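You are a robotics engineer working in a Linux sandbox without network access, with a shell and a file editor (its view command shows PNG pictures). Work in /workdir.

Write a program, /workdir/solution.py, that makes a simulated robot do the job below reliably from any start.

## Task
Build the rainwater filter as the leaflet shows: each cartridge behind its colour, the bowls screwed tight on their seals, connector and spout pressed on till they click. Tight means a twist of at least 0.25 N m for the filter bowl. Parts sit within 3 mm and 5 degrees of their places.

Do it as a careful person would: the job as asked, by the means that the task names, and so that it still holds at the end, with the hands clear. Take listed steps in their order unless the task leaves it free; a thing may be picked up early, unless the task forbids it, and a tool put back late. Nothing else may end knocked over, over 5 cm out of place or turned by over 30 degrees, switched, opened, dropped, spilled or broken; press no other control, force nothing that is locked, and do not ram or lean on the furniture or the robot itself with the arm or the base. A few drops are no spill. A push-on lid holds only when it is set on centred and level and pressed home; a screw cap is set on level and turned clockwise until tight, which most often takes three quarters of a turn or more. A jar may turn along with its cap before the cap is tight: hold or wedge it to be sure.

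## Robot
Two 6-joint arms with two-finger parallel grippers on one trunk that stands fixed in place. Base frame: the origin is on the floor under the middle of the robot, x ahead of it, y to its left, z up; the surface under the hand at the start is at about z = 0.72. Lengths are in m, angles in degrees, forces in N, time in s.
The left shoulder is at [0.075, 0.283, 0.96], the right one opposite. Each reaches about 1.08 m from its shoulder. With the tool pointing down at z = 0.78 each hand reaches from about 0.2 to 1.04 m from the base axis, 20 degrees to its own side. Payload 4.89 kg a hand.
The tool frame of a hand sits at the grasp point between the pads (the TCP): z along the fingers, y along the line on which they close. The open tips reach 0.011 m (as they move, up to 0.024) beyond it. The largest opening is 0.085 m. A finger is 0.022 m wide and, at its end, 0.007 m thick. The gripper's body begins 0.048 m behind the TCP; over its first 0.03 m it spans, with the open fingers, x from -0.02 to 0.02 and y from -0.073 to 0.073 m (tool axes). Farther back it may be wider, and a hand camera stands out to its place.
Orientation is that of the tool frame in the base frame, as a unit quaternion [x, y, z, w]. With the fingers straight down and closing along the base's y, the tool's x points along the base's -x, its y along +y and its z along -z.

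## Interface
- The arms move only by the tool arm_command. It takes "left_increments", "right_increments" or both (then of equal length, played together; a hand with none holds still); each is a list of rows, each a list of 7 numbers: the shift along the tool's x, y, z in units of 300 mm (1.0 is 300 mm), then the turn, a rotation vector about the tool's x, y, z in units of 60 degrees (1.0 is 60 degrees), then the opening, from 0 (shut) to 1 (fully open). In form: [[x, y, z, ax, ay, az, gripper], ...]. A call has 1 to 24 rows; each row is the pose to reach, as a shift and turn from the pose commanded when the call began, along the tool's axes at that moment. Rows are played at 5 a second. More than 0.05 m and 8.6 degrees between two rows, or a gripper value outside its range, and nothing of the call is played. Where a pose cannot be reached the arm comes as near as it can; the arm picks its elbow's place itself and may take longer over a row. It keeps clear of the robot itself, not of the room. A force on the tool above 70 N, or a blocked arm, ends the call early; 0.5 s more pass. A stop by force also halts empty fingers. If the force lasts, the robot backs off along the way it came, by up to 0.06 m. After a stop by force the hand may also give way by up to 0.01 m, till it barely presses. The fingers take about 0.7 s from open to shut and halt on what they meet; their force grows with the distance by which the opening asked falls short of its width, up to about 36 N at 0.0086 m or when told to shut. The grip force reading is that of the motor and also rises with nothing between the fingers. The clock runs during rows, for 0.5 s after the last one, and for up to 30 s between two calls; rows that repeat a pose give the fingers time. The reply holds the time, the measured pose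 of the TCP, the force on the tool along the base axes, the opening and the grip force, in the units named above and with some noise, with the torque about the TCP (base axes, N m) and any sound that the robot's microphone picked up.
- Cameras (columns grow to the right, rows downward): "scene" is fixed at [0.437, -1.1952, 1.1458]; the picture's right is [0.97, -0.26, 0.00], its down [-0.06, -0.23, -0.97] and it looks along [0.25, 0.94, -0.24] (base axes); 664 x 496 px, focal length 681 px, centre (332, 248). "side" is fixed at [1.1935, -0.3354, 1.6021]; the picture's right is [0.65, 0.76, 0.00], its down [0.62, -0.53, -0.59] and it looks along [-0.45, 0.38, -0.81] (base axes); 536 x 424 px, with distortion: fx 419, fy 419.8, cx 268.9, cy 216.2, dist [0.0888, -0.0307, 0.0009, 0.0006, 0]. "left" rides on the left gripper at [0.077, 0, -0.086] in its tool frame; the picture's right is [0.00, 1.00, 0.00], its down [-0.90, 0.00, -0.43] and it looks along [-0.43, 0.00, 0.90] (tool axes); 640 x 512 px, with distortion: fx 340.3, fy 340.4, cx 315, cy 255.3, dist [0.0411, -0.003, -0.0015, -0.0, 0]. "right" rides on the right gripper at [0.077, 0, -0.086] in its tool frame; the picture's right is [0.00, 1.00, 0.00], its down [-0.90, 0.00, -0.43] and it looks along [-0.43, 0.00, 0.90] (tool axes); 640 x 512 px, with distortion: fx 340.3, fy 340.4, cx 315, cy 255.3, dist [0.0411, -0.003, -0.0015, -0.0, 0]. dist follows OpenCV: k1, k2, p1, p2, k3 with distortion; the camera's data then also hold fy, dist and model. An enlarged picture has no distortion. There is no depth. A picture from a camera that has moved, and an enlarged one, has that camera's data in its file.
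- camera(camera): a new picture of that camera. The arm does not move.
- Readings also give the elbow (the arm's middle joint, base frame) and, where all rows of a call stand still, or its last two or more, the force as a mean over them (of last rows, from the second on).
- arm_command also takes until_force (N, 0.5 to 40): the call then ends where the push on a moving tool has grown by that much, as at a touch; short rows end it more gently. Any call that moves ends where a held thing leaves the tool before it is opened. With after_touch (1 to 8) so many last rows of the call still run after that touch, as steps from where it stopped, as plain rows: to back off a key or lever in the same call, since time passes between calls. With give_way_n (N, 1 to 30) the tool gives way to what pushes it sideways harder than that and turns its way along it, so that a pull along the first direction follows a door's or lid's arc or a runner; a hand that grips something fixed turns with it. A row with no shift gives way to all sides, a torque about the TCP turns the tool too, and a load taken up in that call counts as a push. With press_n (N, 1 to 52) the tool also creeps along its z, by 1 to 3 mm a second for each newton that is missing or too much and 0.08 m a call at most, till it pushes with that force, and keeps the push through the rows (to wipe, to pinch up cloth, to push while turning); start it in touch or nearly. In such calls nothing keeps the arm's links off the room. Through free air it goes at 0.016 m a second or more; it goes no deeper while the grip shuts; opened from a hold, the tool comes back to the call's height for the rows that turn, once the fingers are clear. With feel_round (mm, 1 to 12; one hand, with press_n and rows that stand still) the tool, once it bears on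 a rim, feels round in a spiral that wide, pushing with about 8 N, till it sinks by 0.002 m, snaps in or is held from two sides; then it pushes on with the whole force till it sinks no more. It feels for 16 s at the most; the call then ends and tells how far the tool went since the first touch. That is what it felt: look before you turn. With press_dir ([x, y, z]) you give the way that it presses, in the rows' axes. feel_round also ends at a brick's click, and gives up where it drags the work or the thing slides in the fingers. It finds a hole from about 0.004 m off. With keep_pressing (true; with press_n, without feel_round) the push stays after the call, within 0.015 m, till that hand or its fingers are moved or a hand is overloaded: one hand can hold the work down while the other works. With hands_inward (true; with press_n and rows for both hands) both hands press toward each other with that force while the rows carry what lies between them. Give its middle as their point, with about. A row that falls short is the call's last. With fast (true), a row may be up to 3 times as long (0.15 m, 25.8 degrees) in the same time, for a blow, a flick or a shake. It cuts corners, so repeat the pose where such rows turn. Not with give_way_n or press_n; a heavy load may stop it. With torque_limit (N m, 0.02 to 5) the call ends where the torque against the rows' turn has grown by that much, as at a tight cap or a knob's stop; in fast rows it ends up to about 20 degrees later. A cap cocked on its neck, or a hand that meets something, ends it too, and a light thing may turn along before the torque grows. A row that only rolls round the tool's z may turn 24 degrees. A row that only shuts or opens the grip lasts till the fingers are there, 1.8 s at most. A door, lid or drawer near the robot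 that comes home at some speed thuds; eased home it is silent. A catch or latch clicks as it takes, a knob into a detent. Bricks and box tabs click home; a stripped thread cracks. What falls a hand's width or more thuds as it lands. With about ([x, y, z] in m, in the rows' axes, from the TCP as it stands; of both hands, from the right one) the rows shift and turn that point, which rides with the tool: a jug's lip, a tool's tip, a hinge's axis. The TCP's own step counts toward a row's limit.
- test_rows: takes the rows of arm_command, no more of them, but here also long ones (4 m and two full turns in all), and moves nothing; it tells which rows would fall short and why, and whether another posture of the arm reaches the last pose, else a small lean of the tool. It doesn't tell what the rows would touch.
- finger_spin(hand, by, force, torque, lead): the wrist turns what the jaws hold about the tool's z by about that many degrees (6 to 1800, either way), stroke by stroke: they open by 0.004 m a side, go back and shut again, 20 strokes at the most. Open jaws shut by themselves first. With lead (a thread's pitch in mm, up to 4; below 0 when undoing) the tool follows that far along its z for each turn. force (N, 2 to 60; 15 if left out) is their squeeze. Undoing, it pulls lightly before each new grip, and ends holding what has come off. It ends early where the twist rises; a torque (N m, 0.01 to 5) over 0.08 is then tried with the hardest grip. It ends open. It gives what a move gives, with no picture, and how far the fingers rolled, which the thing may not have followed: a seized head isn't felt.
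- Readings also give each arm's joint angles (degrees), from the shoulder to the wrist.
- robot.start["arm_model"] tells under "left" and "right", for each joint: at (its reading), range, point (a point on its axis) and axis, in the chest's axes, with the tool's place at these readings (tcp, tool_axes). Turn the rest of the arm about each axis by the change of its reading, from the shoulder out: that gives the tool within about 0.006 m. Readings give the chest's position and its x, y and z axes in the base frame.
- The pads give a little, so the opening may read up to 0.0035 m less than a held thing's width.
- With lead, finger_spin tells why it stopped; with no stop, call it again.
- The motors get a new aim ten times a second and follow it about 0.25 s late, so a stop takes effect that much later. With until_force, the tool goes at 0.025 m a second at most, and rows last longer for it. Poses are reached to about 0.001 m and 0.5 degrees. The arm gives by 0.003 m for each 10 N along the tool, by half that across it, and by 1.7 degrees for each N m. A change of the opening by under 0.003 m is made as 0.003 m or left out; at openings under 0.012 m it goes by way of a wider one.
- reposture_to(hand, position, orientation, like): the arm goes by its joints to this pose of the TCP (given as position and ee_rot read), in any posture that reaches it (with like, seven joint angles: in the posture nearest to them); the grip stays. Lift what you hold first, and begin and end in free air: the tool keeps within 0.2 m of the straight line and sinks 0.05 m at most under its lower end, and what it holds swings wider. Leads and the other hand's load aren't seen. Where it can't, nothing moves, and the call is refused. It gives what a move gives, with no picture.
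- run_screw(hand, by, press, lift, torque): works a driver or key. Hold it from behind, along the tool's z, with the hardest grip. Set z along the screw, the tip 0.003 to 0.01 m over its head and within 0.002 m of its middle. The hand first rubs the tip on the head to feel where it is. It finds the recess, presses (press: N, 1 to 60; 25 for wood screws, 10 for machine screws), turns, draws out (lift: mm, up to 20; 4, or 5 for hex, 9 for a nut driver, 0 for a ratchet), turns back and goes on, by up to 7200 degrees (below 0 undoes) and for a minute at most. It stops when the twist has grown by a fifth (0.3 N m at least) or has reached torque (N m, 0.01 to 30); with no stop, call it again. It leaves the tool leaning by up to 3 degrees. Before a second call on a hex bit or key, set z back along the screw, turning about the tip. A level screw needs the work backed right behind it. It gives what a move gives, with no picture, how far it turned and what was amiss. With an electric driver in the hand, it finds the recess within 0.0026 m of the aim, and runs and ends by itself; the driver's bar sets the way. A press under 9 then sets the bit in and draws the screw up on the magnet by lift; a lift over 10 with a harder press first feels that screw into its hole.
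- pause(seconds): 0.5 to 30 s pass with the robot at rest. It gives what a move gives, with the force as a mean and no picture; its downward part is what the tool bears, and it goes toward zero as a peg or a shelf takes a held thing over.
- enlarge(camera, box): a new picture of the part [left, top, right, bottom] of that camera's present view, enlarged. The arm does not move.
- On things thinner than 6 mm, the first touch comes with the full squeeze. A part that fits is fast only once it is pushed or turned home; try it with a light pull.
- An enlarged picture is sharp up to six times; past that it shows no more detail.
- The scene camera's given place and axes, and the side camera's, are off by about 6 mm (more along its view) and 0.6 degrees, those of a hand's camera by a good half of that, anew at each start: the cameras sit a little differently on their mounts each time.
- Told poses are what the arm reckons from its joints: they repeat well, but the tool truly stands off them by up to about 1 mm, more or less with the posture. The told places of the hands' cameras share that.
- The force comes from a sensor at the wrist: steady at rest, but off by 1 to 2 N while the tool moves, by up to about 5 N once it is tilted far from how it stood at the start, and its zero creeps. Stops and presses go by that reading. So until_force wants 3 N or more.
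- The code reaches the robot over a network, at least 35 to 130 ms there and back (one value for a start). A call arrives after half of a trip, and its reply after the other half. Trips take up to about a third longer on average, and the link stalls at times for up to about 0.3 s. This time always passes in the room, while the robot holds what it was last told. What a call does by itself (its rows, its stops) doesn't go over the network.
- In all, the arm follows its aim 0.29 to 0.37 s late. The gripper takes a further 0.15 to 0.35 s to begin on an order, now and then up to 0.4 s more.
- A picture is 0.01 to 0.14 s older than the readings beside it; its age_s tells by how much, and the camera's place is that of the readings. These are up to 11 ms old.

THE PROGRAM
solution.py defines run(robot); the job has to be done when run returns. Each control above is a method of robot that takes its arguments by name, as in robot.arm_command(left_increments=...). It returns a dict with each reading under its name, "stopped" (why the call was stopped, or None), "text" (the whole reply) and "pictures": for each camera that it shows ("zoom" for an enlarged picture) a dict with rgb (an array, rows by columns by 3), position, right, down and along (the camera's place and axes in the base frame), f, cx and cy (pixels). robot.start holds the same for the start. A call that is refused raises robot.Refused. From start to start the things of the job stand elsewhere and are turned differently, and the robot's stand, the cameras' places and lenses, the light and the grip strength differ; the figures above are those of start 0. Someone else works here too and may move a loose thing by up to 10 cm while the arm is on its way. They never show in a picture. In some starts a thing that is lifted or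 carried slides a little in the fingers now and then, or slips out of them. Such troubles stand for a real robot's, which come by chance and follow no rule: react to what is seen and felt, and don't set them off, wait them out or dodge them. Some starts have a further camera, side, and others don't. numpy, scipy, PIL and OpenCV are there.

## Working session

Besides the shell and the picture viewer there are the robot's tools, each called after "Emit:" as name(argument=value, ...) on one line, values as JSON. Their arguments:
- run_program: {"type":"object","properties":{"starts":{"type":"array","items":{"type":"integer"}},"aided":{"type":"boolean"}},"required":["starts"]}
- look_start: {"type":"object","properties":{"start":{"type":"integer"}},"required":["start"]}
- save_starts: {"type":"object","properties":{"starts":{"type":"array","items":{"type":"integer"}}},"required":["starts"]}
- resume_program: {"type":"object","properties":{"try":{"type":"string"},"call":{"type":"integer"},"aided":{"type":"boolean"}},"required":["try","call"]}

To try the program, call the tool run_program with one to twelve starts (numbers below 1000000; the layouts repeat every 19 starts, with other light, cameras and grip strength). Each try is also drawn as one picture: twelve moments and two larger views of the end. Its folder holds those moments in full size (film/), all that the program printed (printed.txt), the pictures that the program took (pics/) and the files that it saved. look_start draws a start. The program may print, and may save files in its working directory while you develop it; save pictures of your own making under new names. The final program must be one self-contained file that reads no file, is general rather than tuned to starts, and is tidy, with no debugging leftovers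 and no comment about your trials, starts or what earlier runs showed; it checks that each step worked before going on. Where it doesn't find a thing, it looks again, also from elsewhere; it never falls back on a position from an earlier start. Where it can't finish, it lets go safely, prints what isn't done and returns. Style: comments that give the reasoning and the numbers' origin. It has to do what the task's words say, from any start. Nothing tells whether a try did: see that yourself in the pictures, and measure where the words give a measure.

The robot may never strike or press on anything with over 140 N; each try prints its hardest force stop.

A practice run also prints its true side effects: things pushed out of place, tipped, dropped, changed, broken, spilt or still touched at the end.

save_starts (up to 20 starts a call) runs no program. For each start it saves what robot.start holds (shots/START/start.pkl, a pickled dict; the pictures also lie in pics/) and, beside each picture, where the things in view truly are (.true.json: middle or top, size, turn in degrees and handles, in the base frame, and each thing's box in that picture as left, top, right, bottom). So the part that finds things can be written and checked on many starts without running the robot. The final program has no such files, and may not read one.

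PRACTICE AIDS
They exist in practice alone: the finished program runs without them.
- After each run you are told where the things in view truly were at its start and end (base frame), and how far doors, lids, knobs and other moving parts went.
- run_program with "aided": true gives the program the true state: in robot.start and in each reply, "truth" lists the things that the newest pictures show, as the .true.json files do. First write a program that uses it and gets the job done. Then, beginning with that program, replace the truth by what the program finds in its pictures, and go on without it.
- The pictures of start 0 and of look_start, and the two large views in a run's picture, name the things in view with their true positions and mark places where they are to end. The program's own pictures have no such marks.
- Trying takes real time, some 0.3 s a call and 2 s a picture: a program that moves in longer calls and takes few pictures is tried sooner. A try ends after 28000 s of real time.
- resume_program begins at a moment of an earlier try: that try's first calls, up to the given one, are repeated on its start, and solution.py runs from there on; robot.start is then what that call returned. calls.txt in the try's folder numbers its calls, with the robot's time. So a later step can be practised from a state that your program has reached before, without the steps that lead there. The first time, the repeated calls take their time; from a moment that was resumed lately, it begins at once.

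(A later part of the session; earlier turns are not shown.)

Emit:
run_program(starts=[304,305,306,309,310,311,312,317])

```text
start 304: the program ran to its end; ended at 852 s after 439 calls; force stops 0; side effects: none; picture: runs/030_start304/film.png
truly, at the start (base frame, m): filter base middle [0.761, 0.009, 0.754], turned 163.0 degrees; bowl seal middle [0.62, -0.218, 0.735], turned -96.0 degrees; white cartridge middle [0.833, 0.277, 0.77], turned -96.0 degrees; bowl seal middle [0.705, -0.226, 0.735], turned -96.0 degrees; blue cartridge middle [0.658, 0.27, 0.77], turned -127.0 degrees; bowl seal middle [0.79, -0.234, 0.735], turned -96.0 degrees; black cartridge middle [0.737, 0.209, 0.77], turned -87.0 degrees; filter bowl middle [0.648, 0.353, 0.78], turned -85.0 degrees; filter bowl middle [0.74, 0.378, 0.78], turned -66.0 degrees; filter bowl middle [0.924, 0.372, 0.78], turned -109.0 degrees; hose connector middle [0.761, -0.405, 0.748], turned -59.0 degrees; swivel spout middle [0.914, -0.188, 0.735], turned 21.0 degrees; seal rest middle [0.705, -0.226, 0.726], turned -6.0 degrees; spout stand middle [0.911, -0.157, 0.735], turned -85.0 degrees
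truly, at the end (base frame, m): filter base middle [0.759, 0.008, 0.754], turned 163.0 degrees; bowl seal middle [0.759, 0.009, 0.752], turned -84.0 degrees; white cartridge middle [0.844, -0.017, 0.818], turned -113.0 degrees; bowl seal middle [0.672, 0.035, 0.752], turned -82.0 degrees; blue cartridge middle [0.758, 0.008, 0.818], turned -113.0 degrees; bowl seal middle [0.845, -0.017, 0.752], turned -84.0 degrees; black cartridge middle [0.672, 0.035, 0.818], turned -102.0 degrees; filter bowl middle [0.759, 0.008, 0.815], turned -124.0 degrees; filter bowl middle [0.845, -0.018, 0.815], turned -118.0 degrees; filter bowl middle [0.673, 0.034, 0.815], turned -133.0 degrees; hose connector middle [0.908, -0.037, 0.783], turned 135.0 degrees; swivel spout middle [0.586, 0.061, 0.822], turned 163.0 degrees
the filter is built

start 305: the program ran to its end; ended at 847 s after 425 calls; force stops 0; side effects: none; picture: runs/030_start305/film.png
truly, at the start (base frame, m): filter base middle [0.752, 0.02, 0.754], turned 9.0 degrees; bowl seal middle [0.637, -0.317, 0.735], turned -113.0 degrees; white cartridge middle [0.759, 0.186, 0.77], turned -104.0 degrees; bowl seal middle [0.715, -0.351, 0.735], turned -113.0 degrees; blue cartridge middle [0.654, 0.168, 0.77], turned 155.0 degrees; bowl seal middle [0.794, -0.384, 0.735], turned -113.0 degrees; black cartridge middle [0.823, 0.157, 0.77], turned -97.0 degrees; filter bowl middle [0.609, 0.39, 0.78], turned -154.0 degrees; filter bowl middle [0.777, 0.337, 0.78], turned -70.0 degrees; filter bowl middle [0.89, 0.345, 0.78], turned -60.0 degrees; hose connector middle [0.92, -0.454, 0.748], turned -124.0 degrees; swivel spout middle [0.808, -0.161, 0.798], turned -110.0 degrees; seal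 rest middle [0.715, -0.351, 0.726], turned -23.0 degrees; spout stand middle [0.817, -0.138, 0.735], turned -110.0 degrees
truly, at the end (base frame, m): filter base middle [0.75, 0.021, 0.754], turned 9.0 degrees; bowl seal middle [0.839, 0.034, 0.752], turned -101.0 degrees; white cartridge middle [0.661, 0.007, 0.818], turned -124.0 degrees; bowl seal middle [0.749, 0.021, 0.752], turned -89.0 degrees; blue cartridge middle [0.749, 0.021, 0.818], turned 150.0 degrees; bowl seal middle [0.66, 0.006, 0.752], turned -72.0 degrees; black cartridge middle [0.839, 0.035, 0.818], turned -96.0 degrees; filter bowl middle [0.839, 0.035, 0.815], turned 164.0 degrees; filter bowl middle [0.75, 0.021, 0.815], turned -97.0 degrees; filter bowl middle [0.661, 0.007, 0.815], turned -88.0 degrees; hose connector middle [0.596, -0.004, 0.783], turned -83.0 degrees; swivel spout middle [0.928, 0.049, 0.822], turned 9.0 degrees
the filter is built

start 306: the program ran to its end; ended at 805 s after 434 calls; force stops 0; side effects: none; picture: runs/030_start306/film.png
truly, at the start (base frame, m): filter base middle [0.579, 0.418, 0.754], turned 130.0 degrees; bowl seal middle [0.643, 0.138, 0.735], turned -46.0 degrees; white cartridge middle [0.53, 0.65, 0.77], turned -17.0 degrees; bowl seal middle [0.705, 0.197, 0.735], turned -46.0 degrees; blue cartridge middle [0.337, 0.547, 0.77], turned -31.0 degrees; bowl seal middle [0.766, 0.255, 0.735], turned -46.0 degrees; black cartridge middle [0.409, 0.625, 0.77], turned 35.0 degrees; filter bowl middle [0.258, 0.611, 0.78], turned -21.0 degrees; filter bowl middle [0.3, 0.699, 0.78], turned -39.0 degrees; filter bowl middle [0.434, 0.748, 0.78], turned -64.0 degrees; hose connector middle [0.899, 0.163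, 0.748], turned 99.0 degrees; swivel spout middle [0.828, 0.357, 0.798], turned -27.0 degrees; seal rest middle [0.705, 0.197, 0.726], turned 44.0 degrees; filter leaflet middle [0.763, 0.672, 0.853], turned -40.0 degrees
truly, at the end (base frame, m): filter base middle [0.578, 0.417, 0.754], turned 130.0 degrees; bowl seal middle [0.579, 0.417, 0.752], turned -22.0 degrees; white cartridge middle [0.636, 0.348, 0.818], turned -51.0 degrees; bowl seal middle [0.52, 0.487, 0.752], turned -21.0 degrees; blue cartridge middle [0.578, 0.417, 0.818], turned -65.0 degrees; bowl seal middle [0.636, 0.349, 0.752], turned -36.0 degrees; black cartridge middle [0.52, 0.486, 0.818], turned 15.0 degrees; filter bowl middle [0.52, 0.486, 0.815], turned -77.0 degrees; filter bowl middle [0.578, 0.417, 0.815], turned -109.0 degrees; filter bowl middle [0.636, 0.348, 0.815], turned -121.0 degrees; hose connector middle [0.679, 0.297, 0.783], turned 80.0 degrees; swivel spout middle [0.462, 0.555, 0.822], turned 130.0 degrees
the filter is built

start 309: the program ran to its end; ended at 808 s after 419 calls; force stops 0; side effects: none; picture: runs/030_start309/film.png
truly, at the start (base frame, m): filter base middle [0.695, 0.013, 0.754], turned 94.0 degrees; bowl seal middle [0.542, -0.261, 0.735], turned -83.0 degrees; white cartridge middle [0.783, 0.259, 0.77], turned 88.0 degrees; bowl seal middle [0.627, -0.25, 0.735], turned -83.0 degrees; blue cartridge middle [0.565, 0.186, 0.77], turned -54.0 degrees; bowl seal middle [0.711, -0.239, 0.735], turned -83.0 degrees; black cartridge middle [0.68, 0.278, 0.77], turned -68.0 degrees; filter bowl middle [0.585, 0.372, 0.78], turned -127.0 degrees; filter bowl middle [0.7, 0.371, 0.78], turned -119.0 degrees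; filter bowl middle [0.859, 0.409, 0.78], turned -85.0 degrees; hose connector middle [0.779, -0.365, 0.748], turned 111.0 degrees; swivel spout middle [0.808, -0.149, 0.798], turned -93.0 degrees; seal rest middle [0.627, -0.25, 0.726], turned 7.0 degrees; spout stand middle [0.81, -0.124, 0.735], turned -93.0 degrees
truly, at the end (base frame, m): filter base middle [0.694, 0.013, 0.754], turned 93.0 degrees; bowl seal middle [0.699, -0.078, 0.752], turned -63.0 degrees; white cartridge middle [0.699, -0.078, 0.818], turned 62.0 degrees; bowl seal middle [0.688, 0.103, 0.752], turned -47.0 degrees; blue cartridge middle [0.693, 0.013, 0.818], turned -65.0 degrees; bowl seal middle [0.695, 0.013, 0.752], turned -64.0 degrees; black cartridge middle [0.688, 0.102, 0.818], turned -93.0 degrees; filter bowl middle [0.699, -0.077, 0.815], turned -176.0 degrees; filter bowl middle [0.689, 0.102, 0.815], turned -151.0 degrees; filter bowl middle [0.694, 0.013, 0.815], turned -134.0 degrees; hose connector middle [0.703, -0.143, 0.783], turned 175.0 degrees; swivel spout middle [0.683, 0.193, 0.822], turned 93.0 degrees
the filter is built

start 310: the program ran to its end; ended at 914 s after 467 calls; force stops 0; side effects: none; picture: runs/030_start310/film.png
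truly, at the start (base frame, m): filter base middle [0.688, -0.062, 0.754], turned -107.0 degrees; bowl seal middle [0.644, -0.318, 0.735], turned -92.0 degrees; white cartridge middle [0.939, 0.123, 0.77], turned -90.0 degrees; bowl seal middle [0.729, -0.321, 0.735], turned -92.0 degrees; blue cartridge middle [0.6, 0.199, 0.77], turned -94.0 degrees; bowl seal middle [0.814, -0.324, 0.735], turned -92.0 degrees; black cartridge middle [0.725, 0.169, 0.77], turned -82.0 degrees; filter bowl middle [0.651, 0.322, 0.78], turned -150.0 degrees; filter bowl middle [0.75, 0.309, 0.78], turned -115.0 degrees; filter bowl middle [0.876, 0.322, 0.78], turned -81.0 degrees; hose connector middle [0.986, -0.372, 0.748], turned -155.0 degrees; swivel spout middle [0.887, -0.225, 0.728], turned 36.0 degrees; seal rest middle [0.729, -0.321, 0.726], turned -2.0 degrees; spout stand middle [0.893, -0.206, 0.735], turned -92.0 degrees
truly, at the end (base frame, m): filter base middle [0.688, -0.061, 0.754], turned -107.0 degrees; bowl seal middle [0.661, -0.146, 0.752], turned -85.0 degrees; white cartridge middle [0.714, 0.025, 0.818], turned -92.0 degrees; bowl seal middle [0.688, -0.062, 0.752], turned -65.0 degrees; blue cartridge middle [0.687, -0.061, 0.818], turned -109.0 degrees; bowl seal middle [0.714, 0.025, 0.752], turned -63.0 degrees; black cartridge middle [0.66, -0.147, 0.818], turned -134.0 degrees; filter bowl middle [0.688, -0.061, 0.815], turned 173.0 degrees; filter bowl middle [0.714, 0.025, 0.815], turned -141.0 degrees; filter bowl middle [0.661, -0.147, 0.815], turned -120.0 degrees; hose connector middle [0.734, 0.088, 0.783], turned 161.0 degrees; swivel spout middle [0.634, -0.233, 0.822], turned -108.0 degrees
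black cartridge: it slipped out of the fingers
connector: the connector is not where it was
the filter is built

start 311: the program ran to its end; ended at 1010 s after 499 calls; force stops 0; side effects: none; picture: runs/030_start311/film.png
truly, at the start (base frame, m): filter base middle [0.797, -0.128, 0.754], turned -5.0 degrees; bowl seal middle [0.663, -0.358, 0.735], turned -97.0 degrees; white cartridge middle [0.868, 0.131, 0.77], turned -80.0 degrees; bowl seal middle [0.748, -0.368, 0.735], turned -97.0 degrees; blue cartridge middle [0.817, 0.057, 0.77], turned -128.0 degrees; bowl seal middle [0.832, -0.378, 0.735], turned -97.0 degrees; black cartridge middle [0.748, 0.197, 0.77], turned -85.0 degrees; filter bowl middle [0.668, 0.254, 0.78], turned 158.0 degrees; filter bowl middle [0.776, 0.327, 0.78], turned -109.0 degrees; filter bowl middle [0.904, 0.334, 0.78], turned -1.0 degrees; hose connector middle [0.826, -0.476, 0.748], turned 170.0 degrees; swivel spout middle [0.901, -0.299, 0.728], turned 2.0 degrees
truly, at the end (base frame, m): filter base middle [0.794, -0.126, 0.754], turned -5.0 degrees; bowl seal middle [0.884, -0.134, 0.752], turned -88.0 degrees; white cartridge middle [0.704, -0.118, 0.818], turned -139.0 degrees; bowl seal middle [0.793, -0.127, 0.752], turned -69.0 degrees; blue cartridge middle [0.794, -0.127, 0.818], turned -146.0 degrees; bowl seal middle [0.704, -0.12, 0.752], turned -70.0 degrees; black cartridge middle [0.883, -0.134, 0.818], turned -104.0 degrees; filter bowl middle [0.883, -0.134, 0.815], turned 118.0 degrees; filter bowl middle [0.704, -0.119, 0.815], turned -150.0 degrees; filter bowl middle [0.794, -0.126, 0.815], turned -42.0 degrees; hose connector middle [0.639, -0.113, 0.783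], turned 142.0 degrees; swivel spout middle [0.974, -0.142, 0.822], turned -5.0 degrees
white cartridge: it slipped out of the fingers
connector: it slipped out of the fingers
the filter is built

start 312: the program ran to its end; ended at 924 s after 458 calls; force stops 0; side effects: none; picture: runs/030_start312/film.png
truly, at the start (base frame, m): filter base middle [0.754, 0.038, 0.754], turned 31.0 degrees; bowl seal middle [0.591, -0.35, 0.735], turned -90.0 degrees; white cartridge middle [0.868, 0.263, 0.77], turned -102.0 degrees; bowl seal middle [0.676, -0.351, 0.735], turned -90.0 degrees; blue cartridge middle [0.603, 0.254, 0.77], turned -80.0 degrees; bowl seal middle [0.761, -0.352, 0.735], turned -90.0 degrees; black cartridge middle [0.716, 0.235, 0.77], turned -131.0 degrees; filter bowl middle [0.603, 0.349, 0.78], turned -80.0 degrees; filter bowl middle [0.748, 0.316, 0.78], turned -72.0 degrees; filter bowl middle [0.85, 0.384, 0.78], turned -91.0 degrees; hose connector middle [0.922, -0.452, 0.748], turned 177.0 degrees; swivel spout middle [0.891, -0.343, 0.728], turned 58.0 degrees; seal rest middle [0.676, -0.351, 0.726], turned 0.0 degrees; spout stand middle [0.89, -0.2, 0.735], turned -90.0 degrees
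truly, at the end (base frame, m): filter base middle [0.753, 0.038, 0.754], turned 31.0 degrees; bowl seal middle [0.83, 0.085, 0.752], turned -120.0 degrees; white cartridge middle [0.675, -0.008, 0.818], turned -130.0 degrees; bowl seal middle [0.675, -0.008, 0.752], turned -58.0 degrees; blue cartridge middle [0.752, 0.038, 0.818], turned -92.0 degrees; bowl seal middle [0.753, 0.038, 0.752], turned -58.0 degrees; black cartridge middle [0.829, 0.085, 0.818], turned -158.0 degrees; filter bowl middle [0.753, 0.038, 0.815], turned -115.0 degrees; filter bowl middle [0.83, 0.085, 0.815], turned -95.0 degrees; filter bowl middle [0.676, -0.008, 0.815], turned -141.0 degrees; hose connector middle [0.619, -0.043, 0.783], turned -150.0 degrees; swivel spout middle [0.907, 0.132, 0.822], turned 31.0 degrees
spout: it lies otherwise than was thought
the filter is built

start 317: the program ran to its end; ended at 900 s after 475 calls; force stops 0; side effects: none; picture: runs/030_start317/film.png
truly, at the start (base frame, m): filter base middle [0.761, 0.008, 0.754], turned 176.0 degrees; bowl seal middle [0.6, -0.271, 0.735], turned -81.0 degrees; white cartridge middle [0.844, 0.276, 0.77], turned -103.0 degrees; bowl seal middle [0.684, -0.258, 0.735], turned -81.0 degrees; blue cartridge middle [0.714, 0.196, 0.77], turned -90.0 degrees; bowl seal middle [0.768, -0.245, 0.735], turned -81.0 degrees; black cartridge middle [0.702, 0.121, 0.77], turned -62.0 degrees; filter bowl middle [0.621, 0.373, 0.78], turned -71.0 degrees; filter bowl middle [0.728, 0.385, 0.78], turned -78.0 degrees; filter bowl middle [0.965, 0.299, 0.78], turned -72.0 degrees; hose connector middle [0.853, -0.369, 0.748], turned -170.0 degrees; swivel spout middle [0.869, -0.214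, 0.734], turned 11.0 degrees; seal rest middle [0.684, -0.258, 0.726], turned 9.0 degrees; spout stand middle [0.89, -0.2, 0.735], turned -90.0 degrees
truly, at the end (base frame, m): filter base middle [0.76, 0.009, 0.754], turned 176.0 degrees; bowl seal middle [0.85, 0.001, 0.752], turned -70.0 degrees; white cartridge middle [0.849, 0.002, 0.818], turned -122.0 degrees; bowl seal middle [0.76, 0.01, 0.752], turned -53.0 degrees; blue cartridge middle [0.76, 0.009, 0.818], turned -108.0 degrees; bowl seal middle [0.671, 0.016, 0.752], turned -54.0 degrees; black cartridge middle [0.669, 0.016, 0.818], turned -65.0 degrees; filter bowl middle [0.849, 0.002, 0.815], turned -108.0 degrees; filter bowl middle [0.76, 0.009, 0.815], turned -118.0 degrees; filter bowl middle [0.67, 0.016, 0.815], turned -108.0 degrees; hose connector middle [0.915, -0.003, 0.783], turned -83.0 degrees; swivel spout middle [0.58, 0.023, 0.822], turned 176.0 degrees
bowl: it slipped out of the fingers
the filter is built
```

View /workdir/runs/030_start311/film.png

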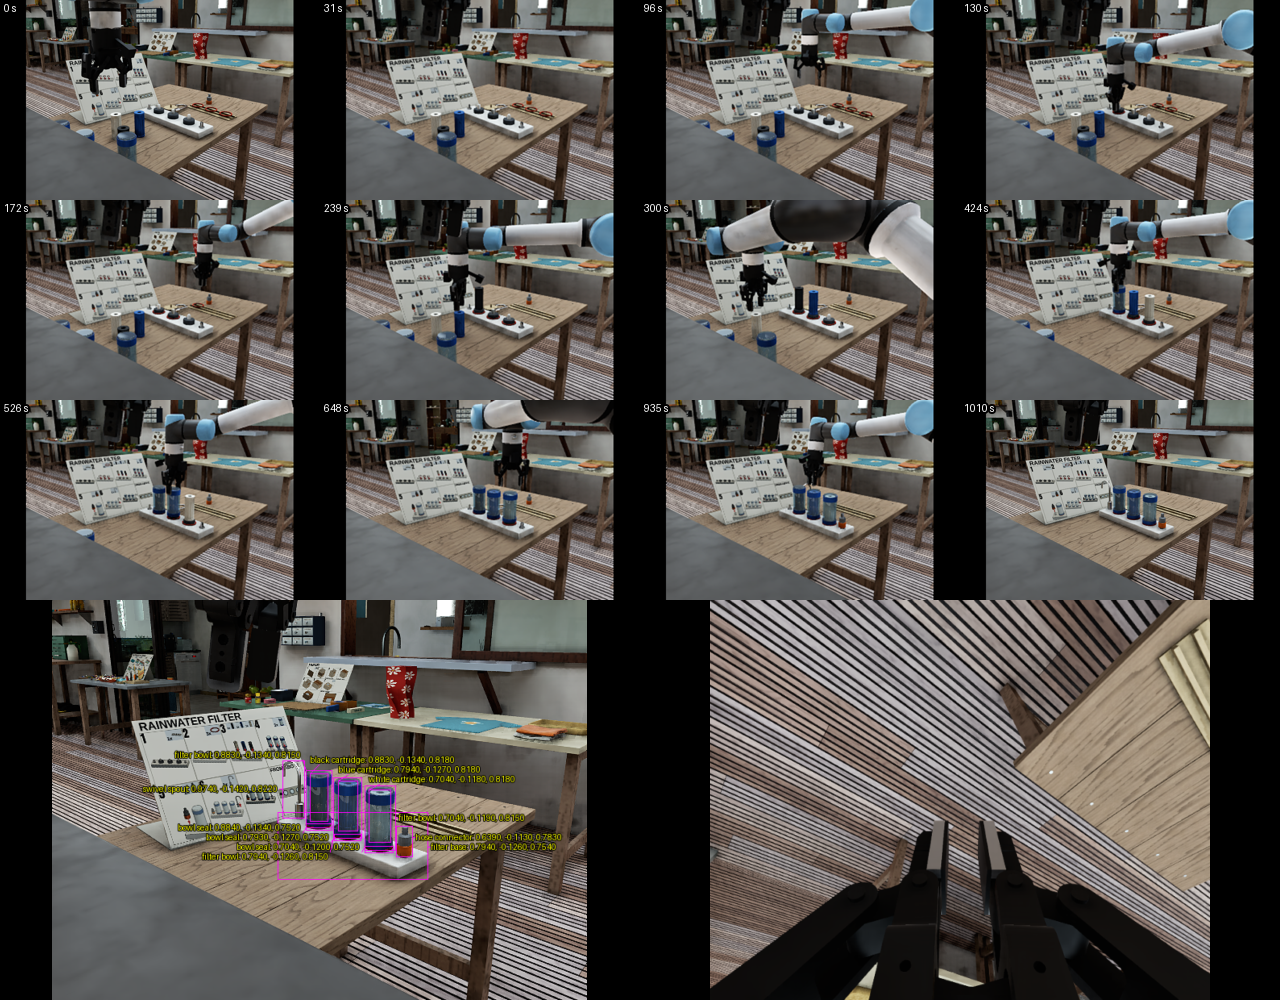

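```bash
cd /workdir; ls runs/030_start311 runs/030_start311/film; sed -n '300,312p' runs/030_start311/calls.txt | cut -c1-260; grep -c . runs/030_start311/calls.txt; cat runs/030_start31[01]/printed.txt
```

```text
runs/030_start311:
calls.txt
film
film.png
pics
printed.txt
solution.py

runs/030_start311/film:
00_0s.png
01_31s.png
02_96s.png
03_130s.png
04_172s.png
05_239s.png
06_300s.png
07_424s.png
08_526s.png
09_648s.png
10_935s.png
11_1010s.png
300 586.8 s arm_command
301 588.1 s arm_command
302 589.4 s arm_command
303 590.7 s arm_command
304 591.5 s arm_command
305 593.0 s arm_command
306 597.3 s arm_command
307 601.4 s arm_command
308 606.4 s arm_command
309 606.5 s camera
310 608.5 s arm_command
311 608.6 s camera
312 610.1 s arm_command
499
black cartridge: it slipped out of the fingers
connector: the connector is not where it was
the filter is built
white cartridge: it slipped out of the fingers
connector: it slipped out of the fingers
the filter is built
```

Emit:
run_program(starts=[307,308,314,316,319,320,321,322])

```text
start 307: the program ran to its end; ended at 926 s after 456 calls; force stops 0; side effects: none; picture: runs/031_start307/film.png
truly, at the start (base frame, m): filter base middle [0.766, 0.06, 0.754], turned -14.0 degrees; bowl seal middle [0.622, -0.268, 0.735], turned -95.0 degrees; white cartridge middle [0.869, 0.208, 0.77], turned 22.0 degrees; bowl seal middle [0.707, -0.275, 0.735], turned -95.0 degrees; blue cartridge middle [0.7, 0.287, 0.77], turned -20.0 degrees; bowl seal middle [0.792, -0.281, 0.735], turned -95.0 degrees; black cartridge middle [0.767, 0.292, 0.77], turned -67.0 degrees; filter bowl middle [0.603, 0.341, 0.78], turned -123.0 degrees; filter bowl middle [0.732, 0.382, 0.78], turned -126.0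 degrees; filter bowl middle [0.942, 0.357, 0.78], turned -84.0 degrees; hose connector middle [0.806, -0.455, 0.748], turned -127.0 degrees; swivel spout middle [0.915, -0.271, 0.735], turned -178.0 degrees; seal rest middle [0.707, -0.275, 0.726], turned -5.0 degrees; spout stand middle [0.892, -0.24, 0.735], turned -97.0 degrees
truly, at the end (base frame, m): filter base middle [0.766, 0.062, 0.754], turned -14.0 degrees; bowl seal middle [0.678, 0.085, 0.752], turned -59.0 degrees; white cartridge middle [0.678, 0.084, 0.818], turned 8.0 degrees; bowl seal middle [0.853, 0.04, 0.752], turned -122.0 degrees; blue cartridge middle [0.765, 0.062, 0.818], turned -33.0 degrees; bowl seal middle [0.765, 0.063, 0.752], turned -60.0 degrees; black cartridge middle [0.852, 0.041, 0.818], turned -80.0 degrees; filter bowl middle [0.678, 0.084, 0.815], turned -145.0 degrees; filter bowl middle [0.766, 0.062, 0.815], turned -160.0 degrees; filter bowl middle [0.853, 0.04, 0.815], turned -104.0 degrees; hose connector middle [0.615, 0.1, 0.783], turned -109.0 degrees; swivel spout middle [0.941, 0.018, 0.822], turned -14.0 degrees
connector: the connector is not between the fingers
the filter is built

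start 308: the program ran to its end; ended at 910 s after 468 calls; force stops 0; side effects: none; picture: runs/031_start308/film.png
truly, at the start (base frame, m): filter base middle [0.574, 0.392, 0.754], turned 151.0 degrees; bowl seal middle [0.692, 0.108, 0.735], turned -73.0 degrees; white cartridge middle [0.566, 0.719, 0.77], turned -21.0 degrees; bowl seal middle [0.773, 0.133, 0.735], turned -73.0 degrees; blue cartridge middle [0.386, 0.601, 0.77], turned -13.0 degrees; bowl seal middle [0.854, 0.158, 0.735], turned -73.0 degrees; black cartridge middle [0.587, 0.601, 0.77], turned -21.0 degrees; filter bowl middle [0.21, 0.59, 0.78], turned -26.0 degrees; filter bowl middle [0.333, 0.696, 0.78], turned -40.0 degrees; filter bowl middle [0.391, 0.765, 0.78], turned -46.0 degrees; hose connector middle [0.94, 0.258, 0.748], turned -55.0 degrees; swivel spout middle [0.958, 0.324, 0.728], turned -90.0 degrees; seal rest middle [0.773, 0.133, 0.726], turned 17.0 degrees
truly, at the end (base frame, m): filter base middle [0.573, 0.391, 0.754], turned 151.0 degrees; bowl seal middle [0.651, 0.349, 0.752], turned -57.0 degrees; white cartridge middle [0.651, 0.348, 0.818], turned -149.0 degrees; bowl seal middle [0.572, 0.392, 0.752], turned -40.0 degrees; blue cartridge middle [0.572, 0.391, 0.818], turned -41.0 degrees; bowl seal middle [0.494, 0.435, 0.752], turned -42.0 degrees; black cartridge middle [0.493, 0.435, 0.818], turned -34.0 degrees; filter bowl middle [0.494, 0.435, 0.815], turned -79.0 degrees; filter bowl middle [0.573, 0.391, 0.815], turned -89.0 degrees; filter bowl middle [0.651, 0.348, 0.815], turned -110.0 degrees; hose connector middle [0.71, 0.316, 0.783], turned -53.0 degrees; swivel spout middle [0.414, 0.479, 0.822], turned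 151.0 degrees
white cartridge: it slipped out of the fingers
white cartridge: stopped in row 4 (left hand): the arm was blocked; the commanded pose is now the measured one
the filter is built

start 314: the program ran to its end; ended at 855 s after 443 calls; force stops 0; side effects: none; picture: runs/031_start314/film.png
truly, at the start (base frame, m): filter base middle [0.749, 0.063, 0.754], turned 142.0 degrees; bowl seal middle [0.611, -0.26, 0.735], turned -90.0 degrees; white cartridge middle [0.816, 0.341, 0.77], turned -89.0 degrees; bowl seal middle [0.696, -0.26, 0.735], turned -90.0 degrees; blue cartridge middle [0.587, 0.276, 0.77], turned -27.0 degrees; bowl seal middle [0.781, -0.259, 0.735], turned -90.0 degrees; black cartridge middle [0.8, 0.281, 0.77], turned -168.0 degrees; filter bowl middle [0.648, 0.376, 0.78], turned 38.0 degrees; filter bowl middle [0.757, 0.428, 0.78], turned -72.0 degrees; filter bowl middle [0.955, 0.282, 0.78], turned -107.0 degrees; hose connector middle [0.756, -0.386, 0.748], turned -74.0 degrees; swivel spout middle [0.88, -0.222, 0.798], turned -102.0 degrees; seal rest middle [0.696, -0.26, 0.726], turned 0.0 degrees; spout stand middle [0.885, -0.198, 0.735], turned -102.0 degrees
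truly, at the end (base frame, m): filter base middle [0.745, 0.065, 0.754], turned 142.0 degrees; bowl seal middle [0.817, 0.01, 0.752], turned -69.0 degrees; white cartridge middle [0.816, 0.009, 0.818], turned -141.0 degrees; bowl seal middle [0.745, 0.065, 0.752], turned -70.0 degrees; blue cartridge middle [0.745, 0.066, 0.818], turned -49.0 degrees; bowl seal middle [0.674, 0.122, 0.752], turned -49.0 degrees; black cartridge middle [0.675, 0.121, 0.818], turned -175.0 degrees; filter bowl middle [0.745, 0.065, 0.815], turned -6.0 degrees; filter bowl middle [0.816, 0.01, 0.815], turned -116.0 degrees; filter bowl middle [0.675, 0.121, 0.815], turned -122.0 degrees; hose connector middle [0.868, -0.031, 0.783], turned -69.0 degrees; swivel spout middle [0.604, 0.177, 0.822], turned 142.0 degrees
connector: the connector is not between the fingers
the filter is built

start 316: the program ran to its end; ended at 862 s after 451 calls; force stops 0; side effects: none; picture: runs/031_start316/film.png
truly, at the start (base frame, m): filter base middle [0.551, 0.359, 0.754], turned -69.0 degrees; bowl seal middle [0.711, 0.105, 0.735], turned -31.0 degrees; white cartridge middle [0.516, 0.688, 0.77], turned -8.0 degrees; bowl seal middle [0.754, 0.178, 0.735], turned -31.0 degrees; blue cartridge middle [0.373, 0.501, 0.77], turned -156.0 degrees; bowl seal middle [0.796, 0.231, 0.741], turned 6.0 degrees; black cartridge middle [0.428, 0.627, 0.77], turned -48.0 degrees; filter bowl middle [0.217, 0.571, 0.78], turned -74.0 degrees; filter bowl middle [0.339, 0.66, 0.78], turned 5.0 degrees; filter bowl middle [0.446, 0.814, 0.78], turned -77.0 degrees; hose connector middle [0.91, 0.119, 0.748], turned -61.0 degrees; swivel spout middle [0.836, 0.257, 0.737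], turned 164.0 degrees; seal rest middle [0.754, 0.178, 0.726], turned 59.0 degrees
truly, at the end (base frame, m): filter base middle [0.55, 0.359, 0.754], turned -69.0 degrees; bowl seal middle [0.518, 0.444, 0.752], turned 5.0 degrees; white cartridge middle [0.517, 0.443, 0.818], turned -30.0 degrees; bowl seal middle [0.55, 0.358, 0.752], turned -10.0 degrees; blue cartridge middle [0.55, 0.359, 0.818], turned 166.0 degrees; bowl seal middle [0.583, 0.276, 0.752], turned -67.0 degrees; black cartridge middle [0.582, 0.275, 0.818], turned -101.0 degrees; filter bowl middle [0.583, 0.275, 0.815], turned -133.0 degrees; filter bowl middle [0.55, 0.359, 0.815], turned -55.0 degrees; filter bowl middle [0.518, 0.443, 0.815], turned -124.0 degrees; hose connector middle [0.494, 0.505, 0.783], turned -82.0 degrees; swivel spout middle [0.615, 0.191, 0.822], turned -69.0 degrees
connector: the connector is not between the fingers
the filter is built

start 319: the program ran to its end; ended at 905 s after 438 calls; force stops 0; side effects: none; picture: runs/031_start319/film.png
truly, at the start (base frame, m): filter base middle [0.747, 0.118, 0.754], turned 0.0 degrees; bowl seal middle [0.61, -0.29, 0.735], turned -84.0 degrees; white cartridge middle [0.903, 0.267, 0.77], turned 160.0 degrees; bowl seal middle [0.695, -0.282, 0.735], turned -84.0 degrees; blue cartridge middle [0.626, 0.286, 0.77], turned -104.0 degrees; bowl seal middle [0.779, -0.273, 0.735], turned -84.0 degrees; black cartridge middle [0.731, 0.264, 0.77], turned -71.0 degrees; filter bowl middle [0.634, 0.371, 0.78], turned -92.0 degrees; filter bowl middle [0.751, 0.438, 0.78], turned -110.0 degrees; filter bowl middle [0.821, 0.34, 0.78], turned -86.0 degrees; hose connector middle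 [0.977, -0.298, 0.748], turned 152.0 degrees; swivel spout middle [0.786, -0.106, 0.735], turned 5.0 degrees; seal rest middle [0.695, -0.282, 0.726], turned 6.0 degrees; spout stand middle [0.77, -0.082, 0.735], turned -69.0 degrees
truly, at the end (base frame, m): filter base middle [0.746, 0.119, 0.754], turned 0.0 degrees; bowl seal middle [0.836, 0.12, 0.752], turned -54.0 degrees; white cartridge middle [0.656, 0.118, 0.818], turned 148.0 degrees; bowl seal middle [0.656, 0.119, 0.752], turned -52.0 degrees; blue cartridge middle [0.746, 0.119, 0.818], turned -148.0 degrees; bowl seal middle [0.747, 0.119, 0.752], turned -53.0 degrees; black cartridge middle [0.836, 0.12, 0.818], turned -85.0 degrees; filter bowl middle [0.656, 0.118, 0.815], turned -127.0 degrees; filter bowl middle [0.836, 0.12, 0.815], turned -146.0 degrees; filter bowl middle [0.746, 0.119, 0.815], turned -107.0 degrees; hose connector middle [0.59, 0.118, 0.783], turned -176.0 degrees; swivel spout middle [0.927, 0.12, 0.822], turned 1.0 degrees
the filter is built

start 320: the program ran to its end; ended at 864 s after 430 calls; force stops 0; side effects: none; picture: runs/031_start320/film.png
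truly, at the start (base frame, m): filter base middle [0.678, -0.034, 0.754], turned -73.0 degrees; bowl seal middle [0.618, -0.323, 0.735], turned -94.0 degrees; white cartridge middle [0.846, 0.166, 0.77], turned -64.0 degrees; bowl seal middle [0.703, -0.329, 0.735], turned -94.0 degrees; blue cartridge middle [0.637, 0.191, 0.77], turned -83.0 degrees; bowl seal middle [0.788, -0.334, 0.735], turned -94.0 degrees; black cartridge middle [0.746, 0.256, 0.77], turned -156.0 degrees; filter bowl middle [0.642, 0.301, 0.78], turned -99.0 degrees; filter bowl middle [0.775, 0.34, 0.78], turned -90.0 degrees; filter bowl middle [0.869, 0.32, 0.78], turned -122.0 degrees; hose connector middle [0.905, -0.441, 0.748], turned -116.0 degrees; swivel spout middle [0.796, -0.16, 0.745], turned 78.0 degrees; seal rest middle [0.703, -0.329, 0.726], turned -4.0 degrees; spout stand middle [0.834, -0.138, 0.735], turned -86.0 degrees
truly, at the end (base frame, m): filter base middle [0.678, -0.033, 0.754], turned -73.0 degrees; bowl seal middle [0.703, -0.119, 0.752], turned -76.0 degrees; white cartridge middle [0.651, 0.052, 0.818], turned -76.0 degrees; bowl seal middle [0.652, 0.053, 0.752], turned -65.0 degrees; blue cartridge middle [0.677, -0.033, 0.818], turned -103.0 degrees; bowl seal middle [0.677, -0.034, 0.752], turned -84.0 degrees; black cartridge middle [0.703, -0.12, 0.818], turned 162.0 degrees; filter bowl middle [0.704, -0.12, 0.815], turned -133.0 degrees; filter bowl middle [0.652, 0.053, 0.815], turned -122.0 degrees; filter bowl middle [0.678, -0.033, 0.815], turned -157.0 degrees; hose connector middle [0.633, 0.116, 0.783], turned -24.0 degrees; swivel spout middle [0.73, -0.206, 0.822], turned -72.0 degrees
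spout: it lies otherwise than was thought
the filter is built

start 321: the program ran to its end; ended at 925 s after 473 calls; force stops 0; side effects: none; picture: runs/031_start321/film.png
truly, at the start (base frame, m): filter base middle [0.794, -0.012, 0.754], turned 178.0 degrees; bowl seal middle [0.702, -0.332, 0.735], turned -82.0 degrees; white cartridge middle [0.807, 0.163, 0.77], turned -101.0 degrees; bowl seal middle [0.787, -0.32, 0.735], turned -82.0 degrees; blue cartridge middle [0.703, 0.164, 0.77], turned -90.0 degrees; bowl seal middle [0.871, -0.308, 0.735], turned -82.0 degrees; black cartridge middle [0.819, 0.087, 0.77], turned -84.0 degrees; filter bowl middle [0.672, 0.336, 0.78], turned -81.0 degrees; filter bowl middle [0.794, 0.267, 0.78], turned -56.0 degrees; filter bowl middle [0.991, 0.284, 0.78], turned 140.0 degrees; hose connector middle [1.053, -0.385, 0.748], turned 75.0 degrees; swivel spout middle [0.93, -0.205, 0.735], turned -177.0 degrees; seal rest middle [0.787, -0.32, 0.726], turned 8.0 degrees
truly, at the end (base frame, m): filter base middle [0.791, -0.011, 0.754], turned 178.0 degrees; bowl seal middle [0.7, -0.008, 0.752], turned -53.0 degrees; white cartridge middle [0.88, -0.014, 0.818], turned -117.0 degrees; bowl seal middle [0.79, -0.011, 0.752], turned -54.0 degrees; blue cartridge middle [0.791, -0.012, 0.818], turned -106.0 degrees; bowl seal middle [0.88, -0.015, 0.752], turned -127.0 degrees; black cartridge middle [0.701, -0.009, 0.818], turned -85.0 degrees; filter bowl middle [0.791, -0.011, 0.815], turned -103.0 degrees; filter bowl middle [0.881, -0.014, 0.815], turned -78.0 degrees; filter bowl middle [0.701, -0.009, 0.815], turned 118.0 degrees; hose connector middle [0.947, -0.016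, 0.783], turned 165.0 degrees; swivel spout middle [0.61, -0.006, 0.822], turned 178.0 degrees
the filter is built

start 322: the program ran to its end; ended at 910 s after 453 calls; force stops 0; side effects: none; picture: runs/031_start322/film.png
truly, at the start (base frame, m): filter base middle [0.78, 0.007, 0.754], turned -4.0 degrees; bowl seal middle [0.675, -0.336, 0.735], turned -70.0 degrees; white cartridge middle [0.811, 0.309, 0.77], turned 45.0 degrees; bowl seal middle [0.755, -0.307, 0.735], turned -70.0 degrees; blue cartridge middle [0.809, 0.198, 0.77], turned -36.0 degrees; bowl seal middle [0.835, -0.279, 0.735], turned -70.0 degrees; black cartridge middle [0.675, 0.15, 0.77], turned 41.0 degrees; filter bowl middle [0.726, 0.37, 0.78], turned -88.0 degrees; filter bowl middle [0.817, 0.431, 0.78], turned -68.0 degrees; filter bowl middle [0.981, 0.313, 0.78], turned -72.0 degrees; hose connector middle [0.922, -0.276, 0.748], turned -122.0 degrees; swivel spout middle [0.837, -0.143, 0.798], turned -120.0 degrees; seal rest middle [0.755, -0.307, 0.726], turned 20.0 degrees; spout stand middle [0.849, -0.121, 0.735], turned -120.0 degrees
truly, at the end (base frame, m): filter base middle [0.779, 0.007, 0.754], turned -4.0 degrees; bowl seal middle [0.779, 0.006, 0.752], turned -45.0 degrees; white cartridge middle [0.688, 0.013, 0.818], turned 26.0 degrees; bowl seal middle [0.689, 0.013, 0.752], turned -47.0 degrees; blue cartridge middle [0.778, 0.007, 0.818], turned -54.0 degrees; bowl seal middle [0.868, 0.0, 0.752], turned -90.0 degrees; black cartridge middle [0.868, 0.0, 0.818], turned 39.0 degrees; filter bowl middle [0.779, 0.007, 0.815], turned -127.0 degrees; filter bowl middle [0.689, 0.013, 0.815], turned -107.0 degrees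; filter bowl middle [0.869, 0.001, 0.815], turned -97.0 degrees; hose connector middle [0.623, 0.017, 0.783], turned -96.0 degrees; swivel spout middle [0.959, -0.005, 0.822], turned -4.0 degrees
the filter is built
```

```bash
cd /workdir && ls -la solution.py && wc -l solution.py && ls runs/031_start308 && cat runs/031_start308/printed.txt && grep -n -i "block" runs/031_start308/calls.txt | head; ls runs/031_start308/pics | head -80; ls runs/031_start308/film
```

```text
-rw-r--r-- 1 agent agent 119663 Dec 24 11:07 solution.py
2154 solution.py
calls.txt
film
film.png
pics
printed.txt
solution.py
white cartridge: it slipped out of the fingers
white cartridge: stopped in row 4 (left hand): the arm was blocked; the commanded pose is now the measured one
the filter is built
000_left.json
000_left.png
000_right.json
000_right.png
000_scene.json
000_scene.png
000_side.json
000_side.png
005_left.json
005_left.png
008_left.json
008_left.png
010_left.json
010_left.png
013_left.json
013_left.png
015_left.json
015_left.png
018_left.json
018_left.png
022_right.json
022_right.png
024_right.json
024_right.png
027_right.json
027_right.png
029_right.json
029_right.png
032_right.json
032_right.png
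034_right.json
034_right.png
037_right.json
037_right.png
044_left.json
044_left.png
046_left.json
046_left.png
049_left.json
049_left.png
052_left.json
052_left.png
054_left.json
054_left.png
058_left.json
058_left.png
064_left.json
064_left.png
072_left.json
072_left.png
075_left.json
075_left.png
077_left.json
077_left.png
080_left.json
080_left.png
086_left.json
086_left.png
095_left.json
095_left.png
097_left.json
097_left.png
099_left.json
099_left.png
103_left.json
103_left.png
109_left.json
109_left.png
117_left.json
117_left.png
119_left.json
119_left.png
121_left.json
121_left.png
125_left.json
125_left.png
135_left.json
135_left.png
137_left.json
137_left.png
00_0s.png
01_26s.png
02_100s.png
03_133s.png
04_167s.png
05_210s.png
06_295s.png
07_368s.png
08_459s.png
09_569s.png
10_802s.png
11_910s.png
```

```bash
cd /workdir && cut -c1-220 runs/031_start308/calls.txt | sed -n 1,200p
```

```text
1 4.4 s arm_command
2 6.4 s arm_command
3 8.9 s arm_command
4 8.9 s camera
5 12.7 s arm_command
6 12.8 s camera
7 16.5 s arm_command
8 16.5 s camera
9 19.6 s arm_command
10 19.7 s camera
11 23.0 s arm_command
12 23.1 s camera
13 25.6 s arm_command
14 25.6 s camera
15 30.5 s arm_command
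16 35.8 s arm_command
17 35.9 s camera
18 39.6 s arm_command
19 39.6 s camera
20 43.4 s arm_command
21 43.4 s camera
22 46.5 s arm_command
23 46.6 s camera
24 49.9 s arm_command
25 50.0 s camera
26 52.5 s arm_command
27 52.5 s camera
28 84.4 s arm_command
29 84.5 s camera
30 88.9 s arm_command
31 92.2 s arm_command
32 95.9 s arm_command
33 99.5 s arm_command
34 99.6 s camera
35 104.5 s arm_command
36 104.6 s camera
37 108.9 s arm_command
38 109.0 s camera
39 119.0 s arm_command
40 119.1 s camera
41 121.2 s arm_command
42 121.2 s camera
43 122.8 s arm_command
44 126.1 s arm_command
45 126.1 s camera
46 127.4 s arm_command
47 128.3 s arm_command
48 130.2 s arm_command
49 133.3 s arm_command
50 133.4 s camera
51 135.2 s arm_command
52 138.2 s arm_command
53 139.5 s arm_command
54 140.4 s arm_command
55 142.7 s arm_command
56 144.1 s arm_command
57 144.2 s camera
58 149.6 s arm_command
59 149.7 s camera
60 151.8 s arm_command
61 151.8 s camera
62 153.4 s arm_command
63 156.8 s arm_command
64 156.8 s camera
65 158.3 s arm_command
66 159.2 s arm_command
67 161.1 s arm_command
68 164.8 s arm_command
69 164.9 s camera
70 166.9 s arm_command
71 170.1 s arm_command
72 171.3 s arm_command
73 172.2 s arm_command
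74 174.5 s arm_command
75 176.4 s arm_command
76 176.4 s camera
77 182.6 s arm_command
78 182.7 s camera
79 184.7 s arm_command
80 184.8 s camera
81 186.3 s arm_command
82 189.7 s arm_command
83 189.7 s camera
84 191.0 s arm_command
85 191.9 s arm_command
86 193.8 s arm_command
87 198.3 s arm_command
88 198.4 s camera
89 200.4 s arm_command
90 203.7 s arm_command
91 205.0 s arm_command
92 205.9 s arm_command
93 208.2 s arm_command
94 209.7 s arm_command
95 209.7 s camera
96 214.6 s arm_command
97 214.6 s camera
98 216.6 s arm_command
99 216.7 s camera
100 218.1 s arm_command
101 221.2 s arm_command
102 221.3 s camera
103 223.4 s arm_command
104 224.3 s arm_command
105 226.2 s arm_command
106 228.2 s arm_command
107 229.7 s arm_command
108 230.5 s arm_command
109 232.4 s arm_command
110 234.9 s arm_command
111 235.0 s camera
112 239.3 s arm_command
113 239.4 s camera
114 242.5 s arm_command
115 242.5 s camera
116 249.5 s arm_command
117 249.5 s camera
118 251.8 s arm_command
119 252.9 s arm_command
120 253.8 s arm_command
121 255.7 s arm_command
122 259.6 s arm_command
123 263.0 s arm_command
124 263.1 s camera
125 265.1 s arm_command
126 265.1 s camera
127 266.6 s arm_command
128 269.7 s arm_command
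129 269.7 s camera
130 271.7 s arm_command
131 272.6 s arm_command
132 274.5 s arm_command
133 279.1 s arm_command
134 283.2 s arm_command
135 283.2 s camera
136 285.2 s arm_command
137 286.4 s arm_command
138 288.3 s arm_command
139 290.2 s arm_command
140 291.9 s arm_command
141 292.8 s arm_command
142 295.1 s arm_command
143 299.0 s arm_command
144 299.1 s camera
145 302.6 s arm_command
146 302.7 s camera
147 304.8 s arm_command
148 304.8 s camera
149 306.3 s arm_command
150 309.6 s arm_command
151 309.6 s camera
152 311.1 s arm_command
153 312.0 s arm_command
154 313.9 s arm_command
155 317.2 s arm_command
156 317.2 s camera
157 319.3 s arm_command
158 320.8 s arm_command
159 322.7 s arm_command
160 324.5 s arm_command
161 326.0 s arm_command
162 326.9 s arm_command
163 329.2 s arm_command
164 331.1 s arm_command
165 331.1 s camera
166 333.9 s arm_command
167 333.9 s camera
168 335.9 s arm_command
169 336.0 s camera
170 337.4 s arm_command
171 340.7 s arm_command
172 340.8 s camera
173 342.3 s arm_command
174 343.2 s arm_command
175 345.1 s arm_command
176 347.8 s arm_command
177 347.8 s camera
178 349.8 s arm_command
179 351.3 s arm_command
180 353.2 s arm_command
181 355.1 s arm_command
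182 356.4 s arm_command
183 357.3 s arm_command
184 359.6 s arm_command
185 361.7 s arm_command
186 361.8 s camera
187 365.5 s arm_command
188 365.6 s camera
189 367.7 s arm_command
190 367.7 s camera
191 369.3 s arm_command
192 372.6 s arm_command
193 372.6 s camera
194 374.8 s arm_command
195 375.7 s arm_command
196 377.5 s arm_command
197 382.5 s arm_command
198 382.5 s camera
199 384.9 s arm_command
200 389.8 s arm_command
```

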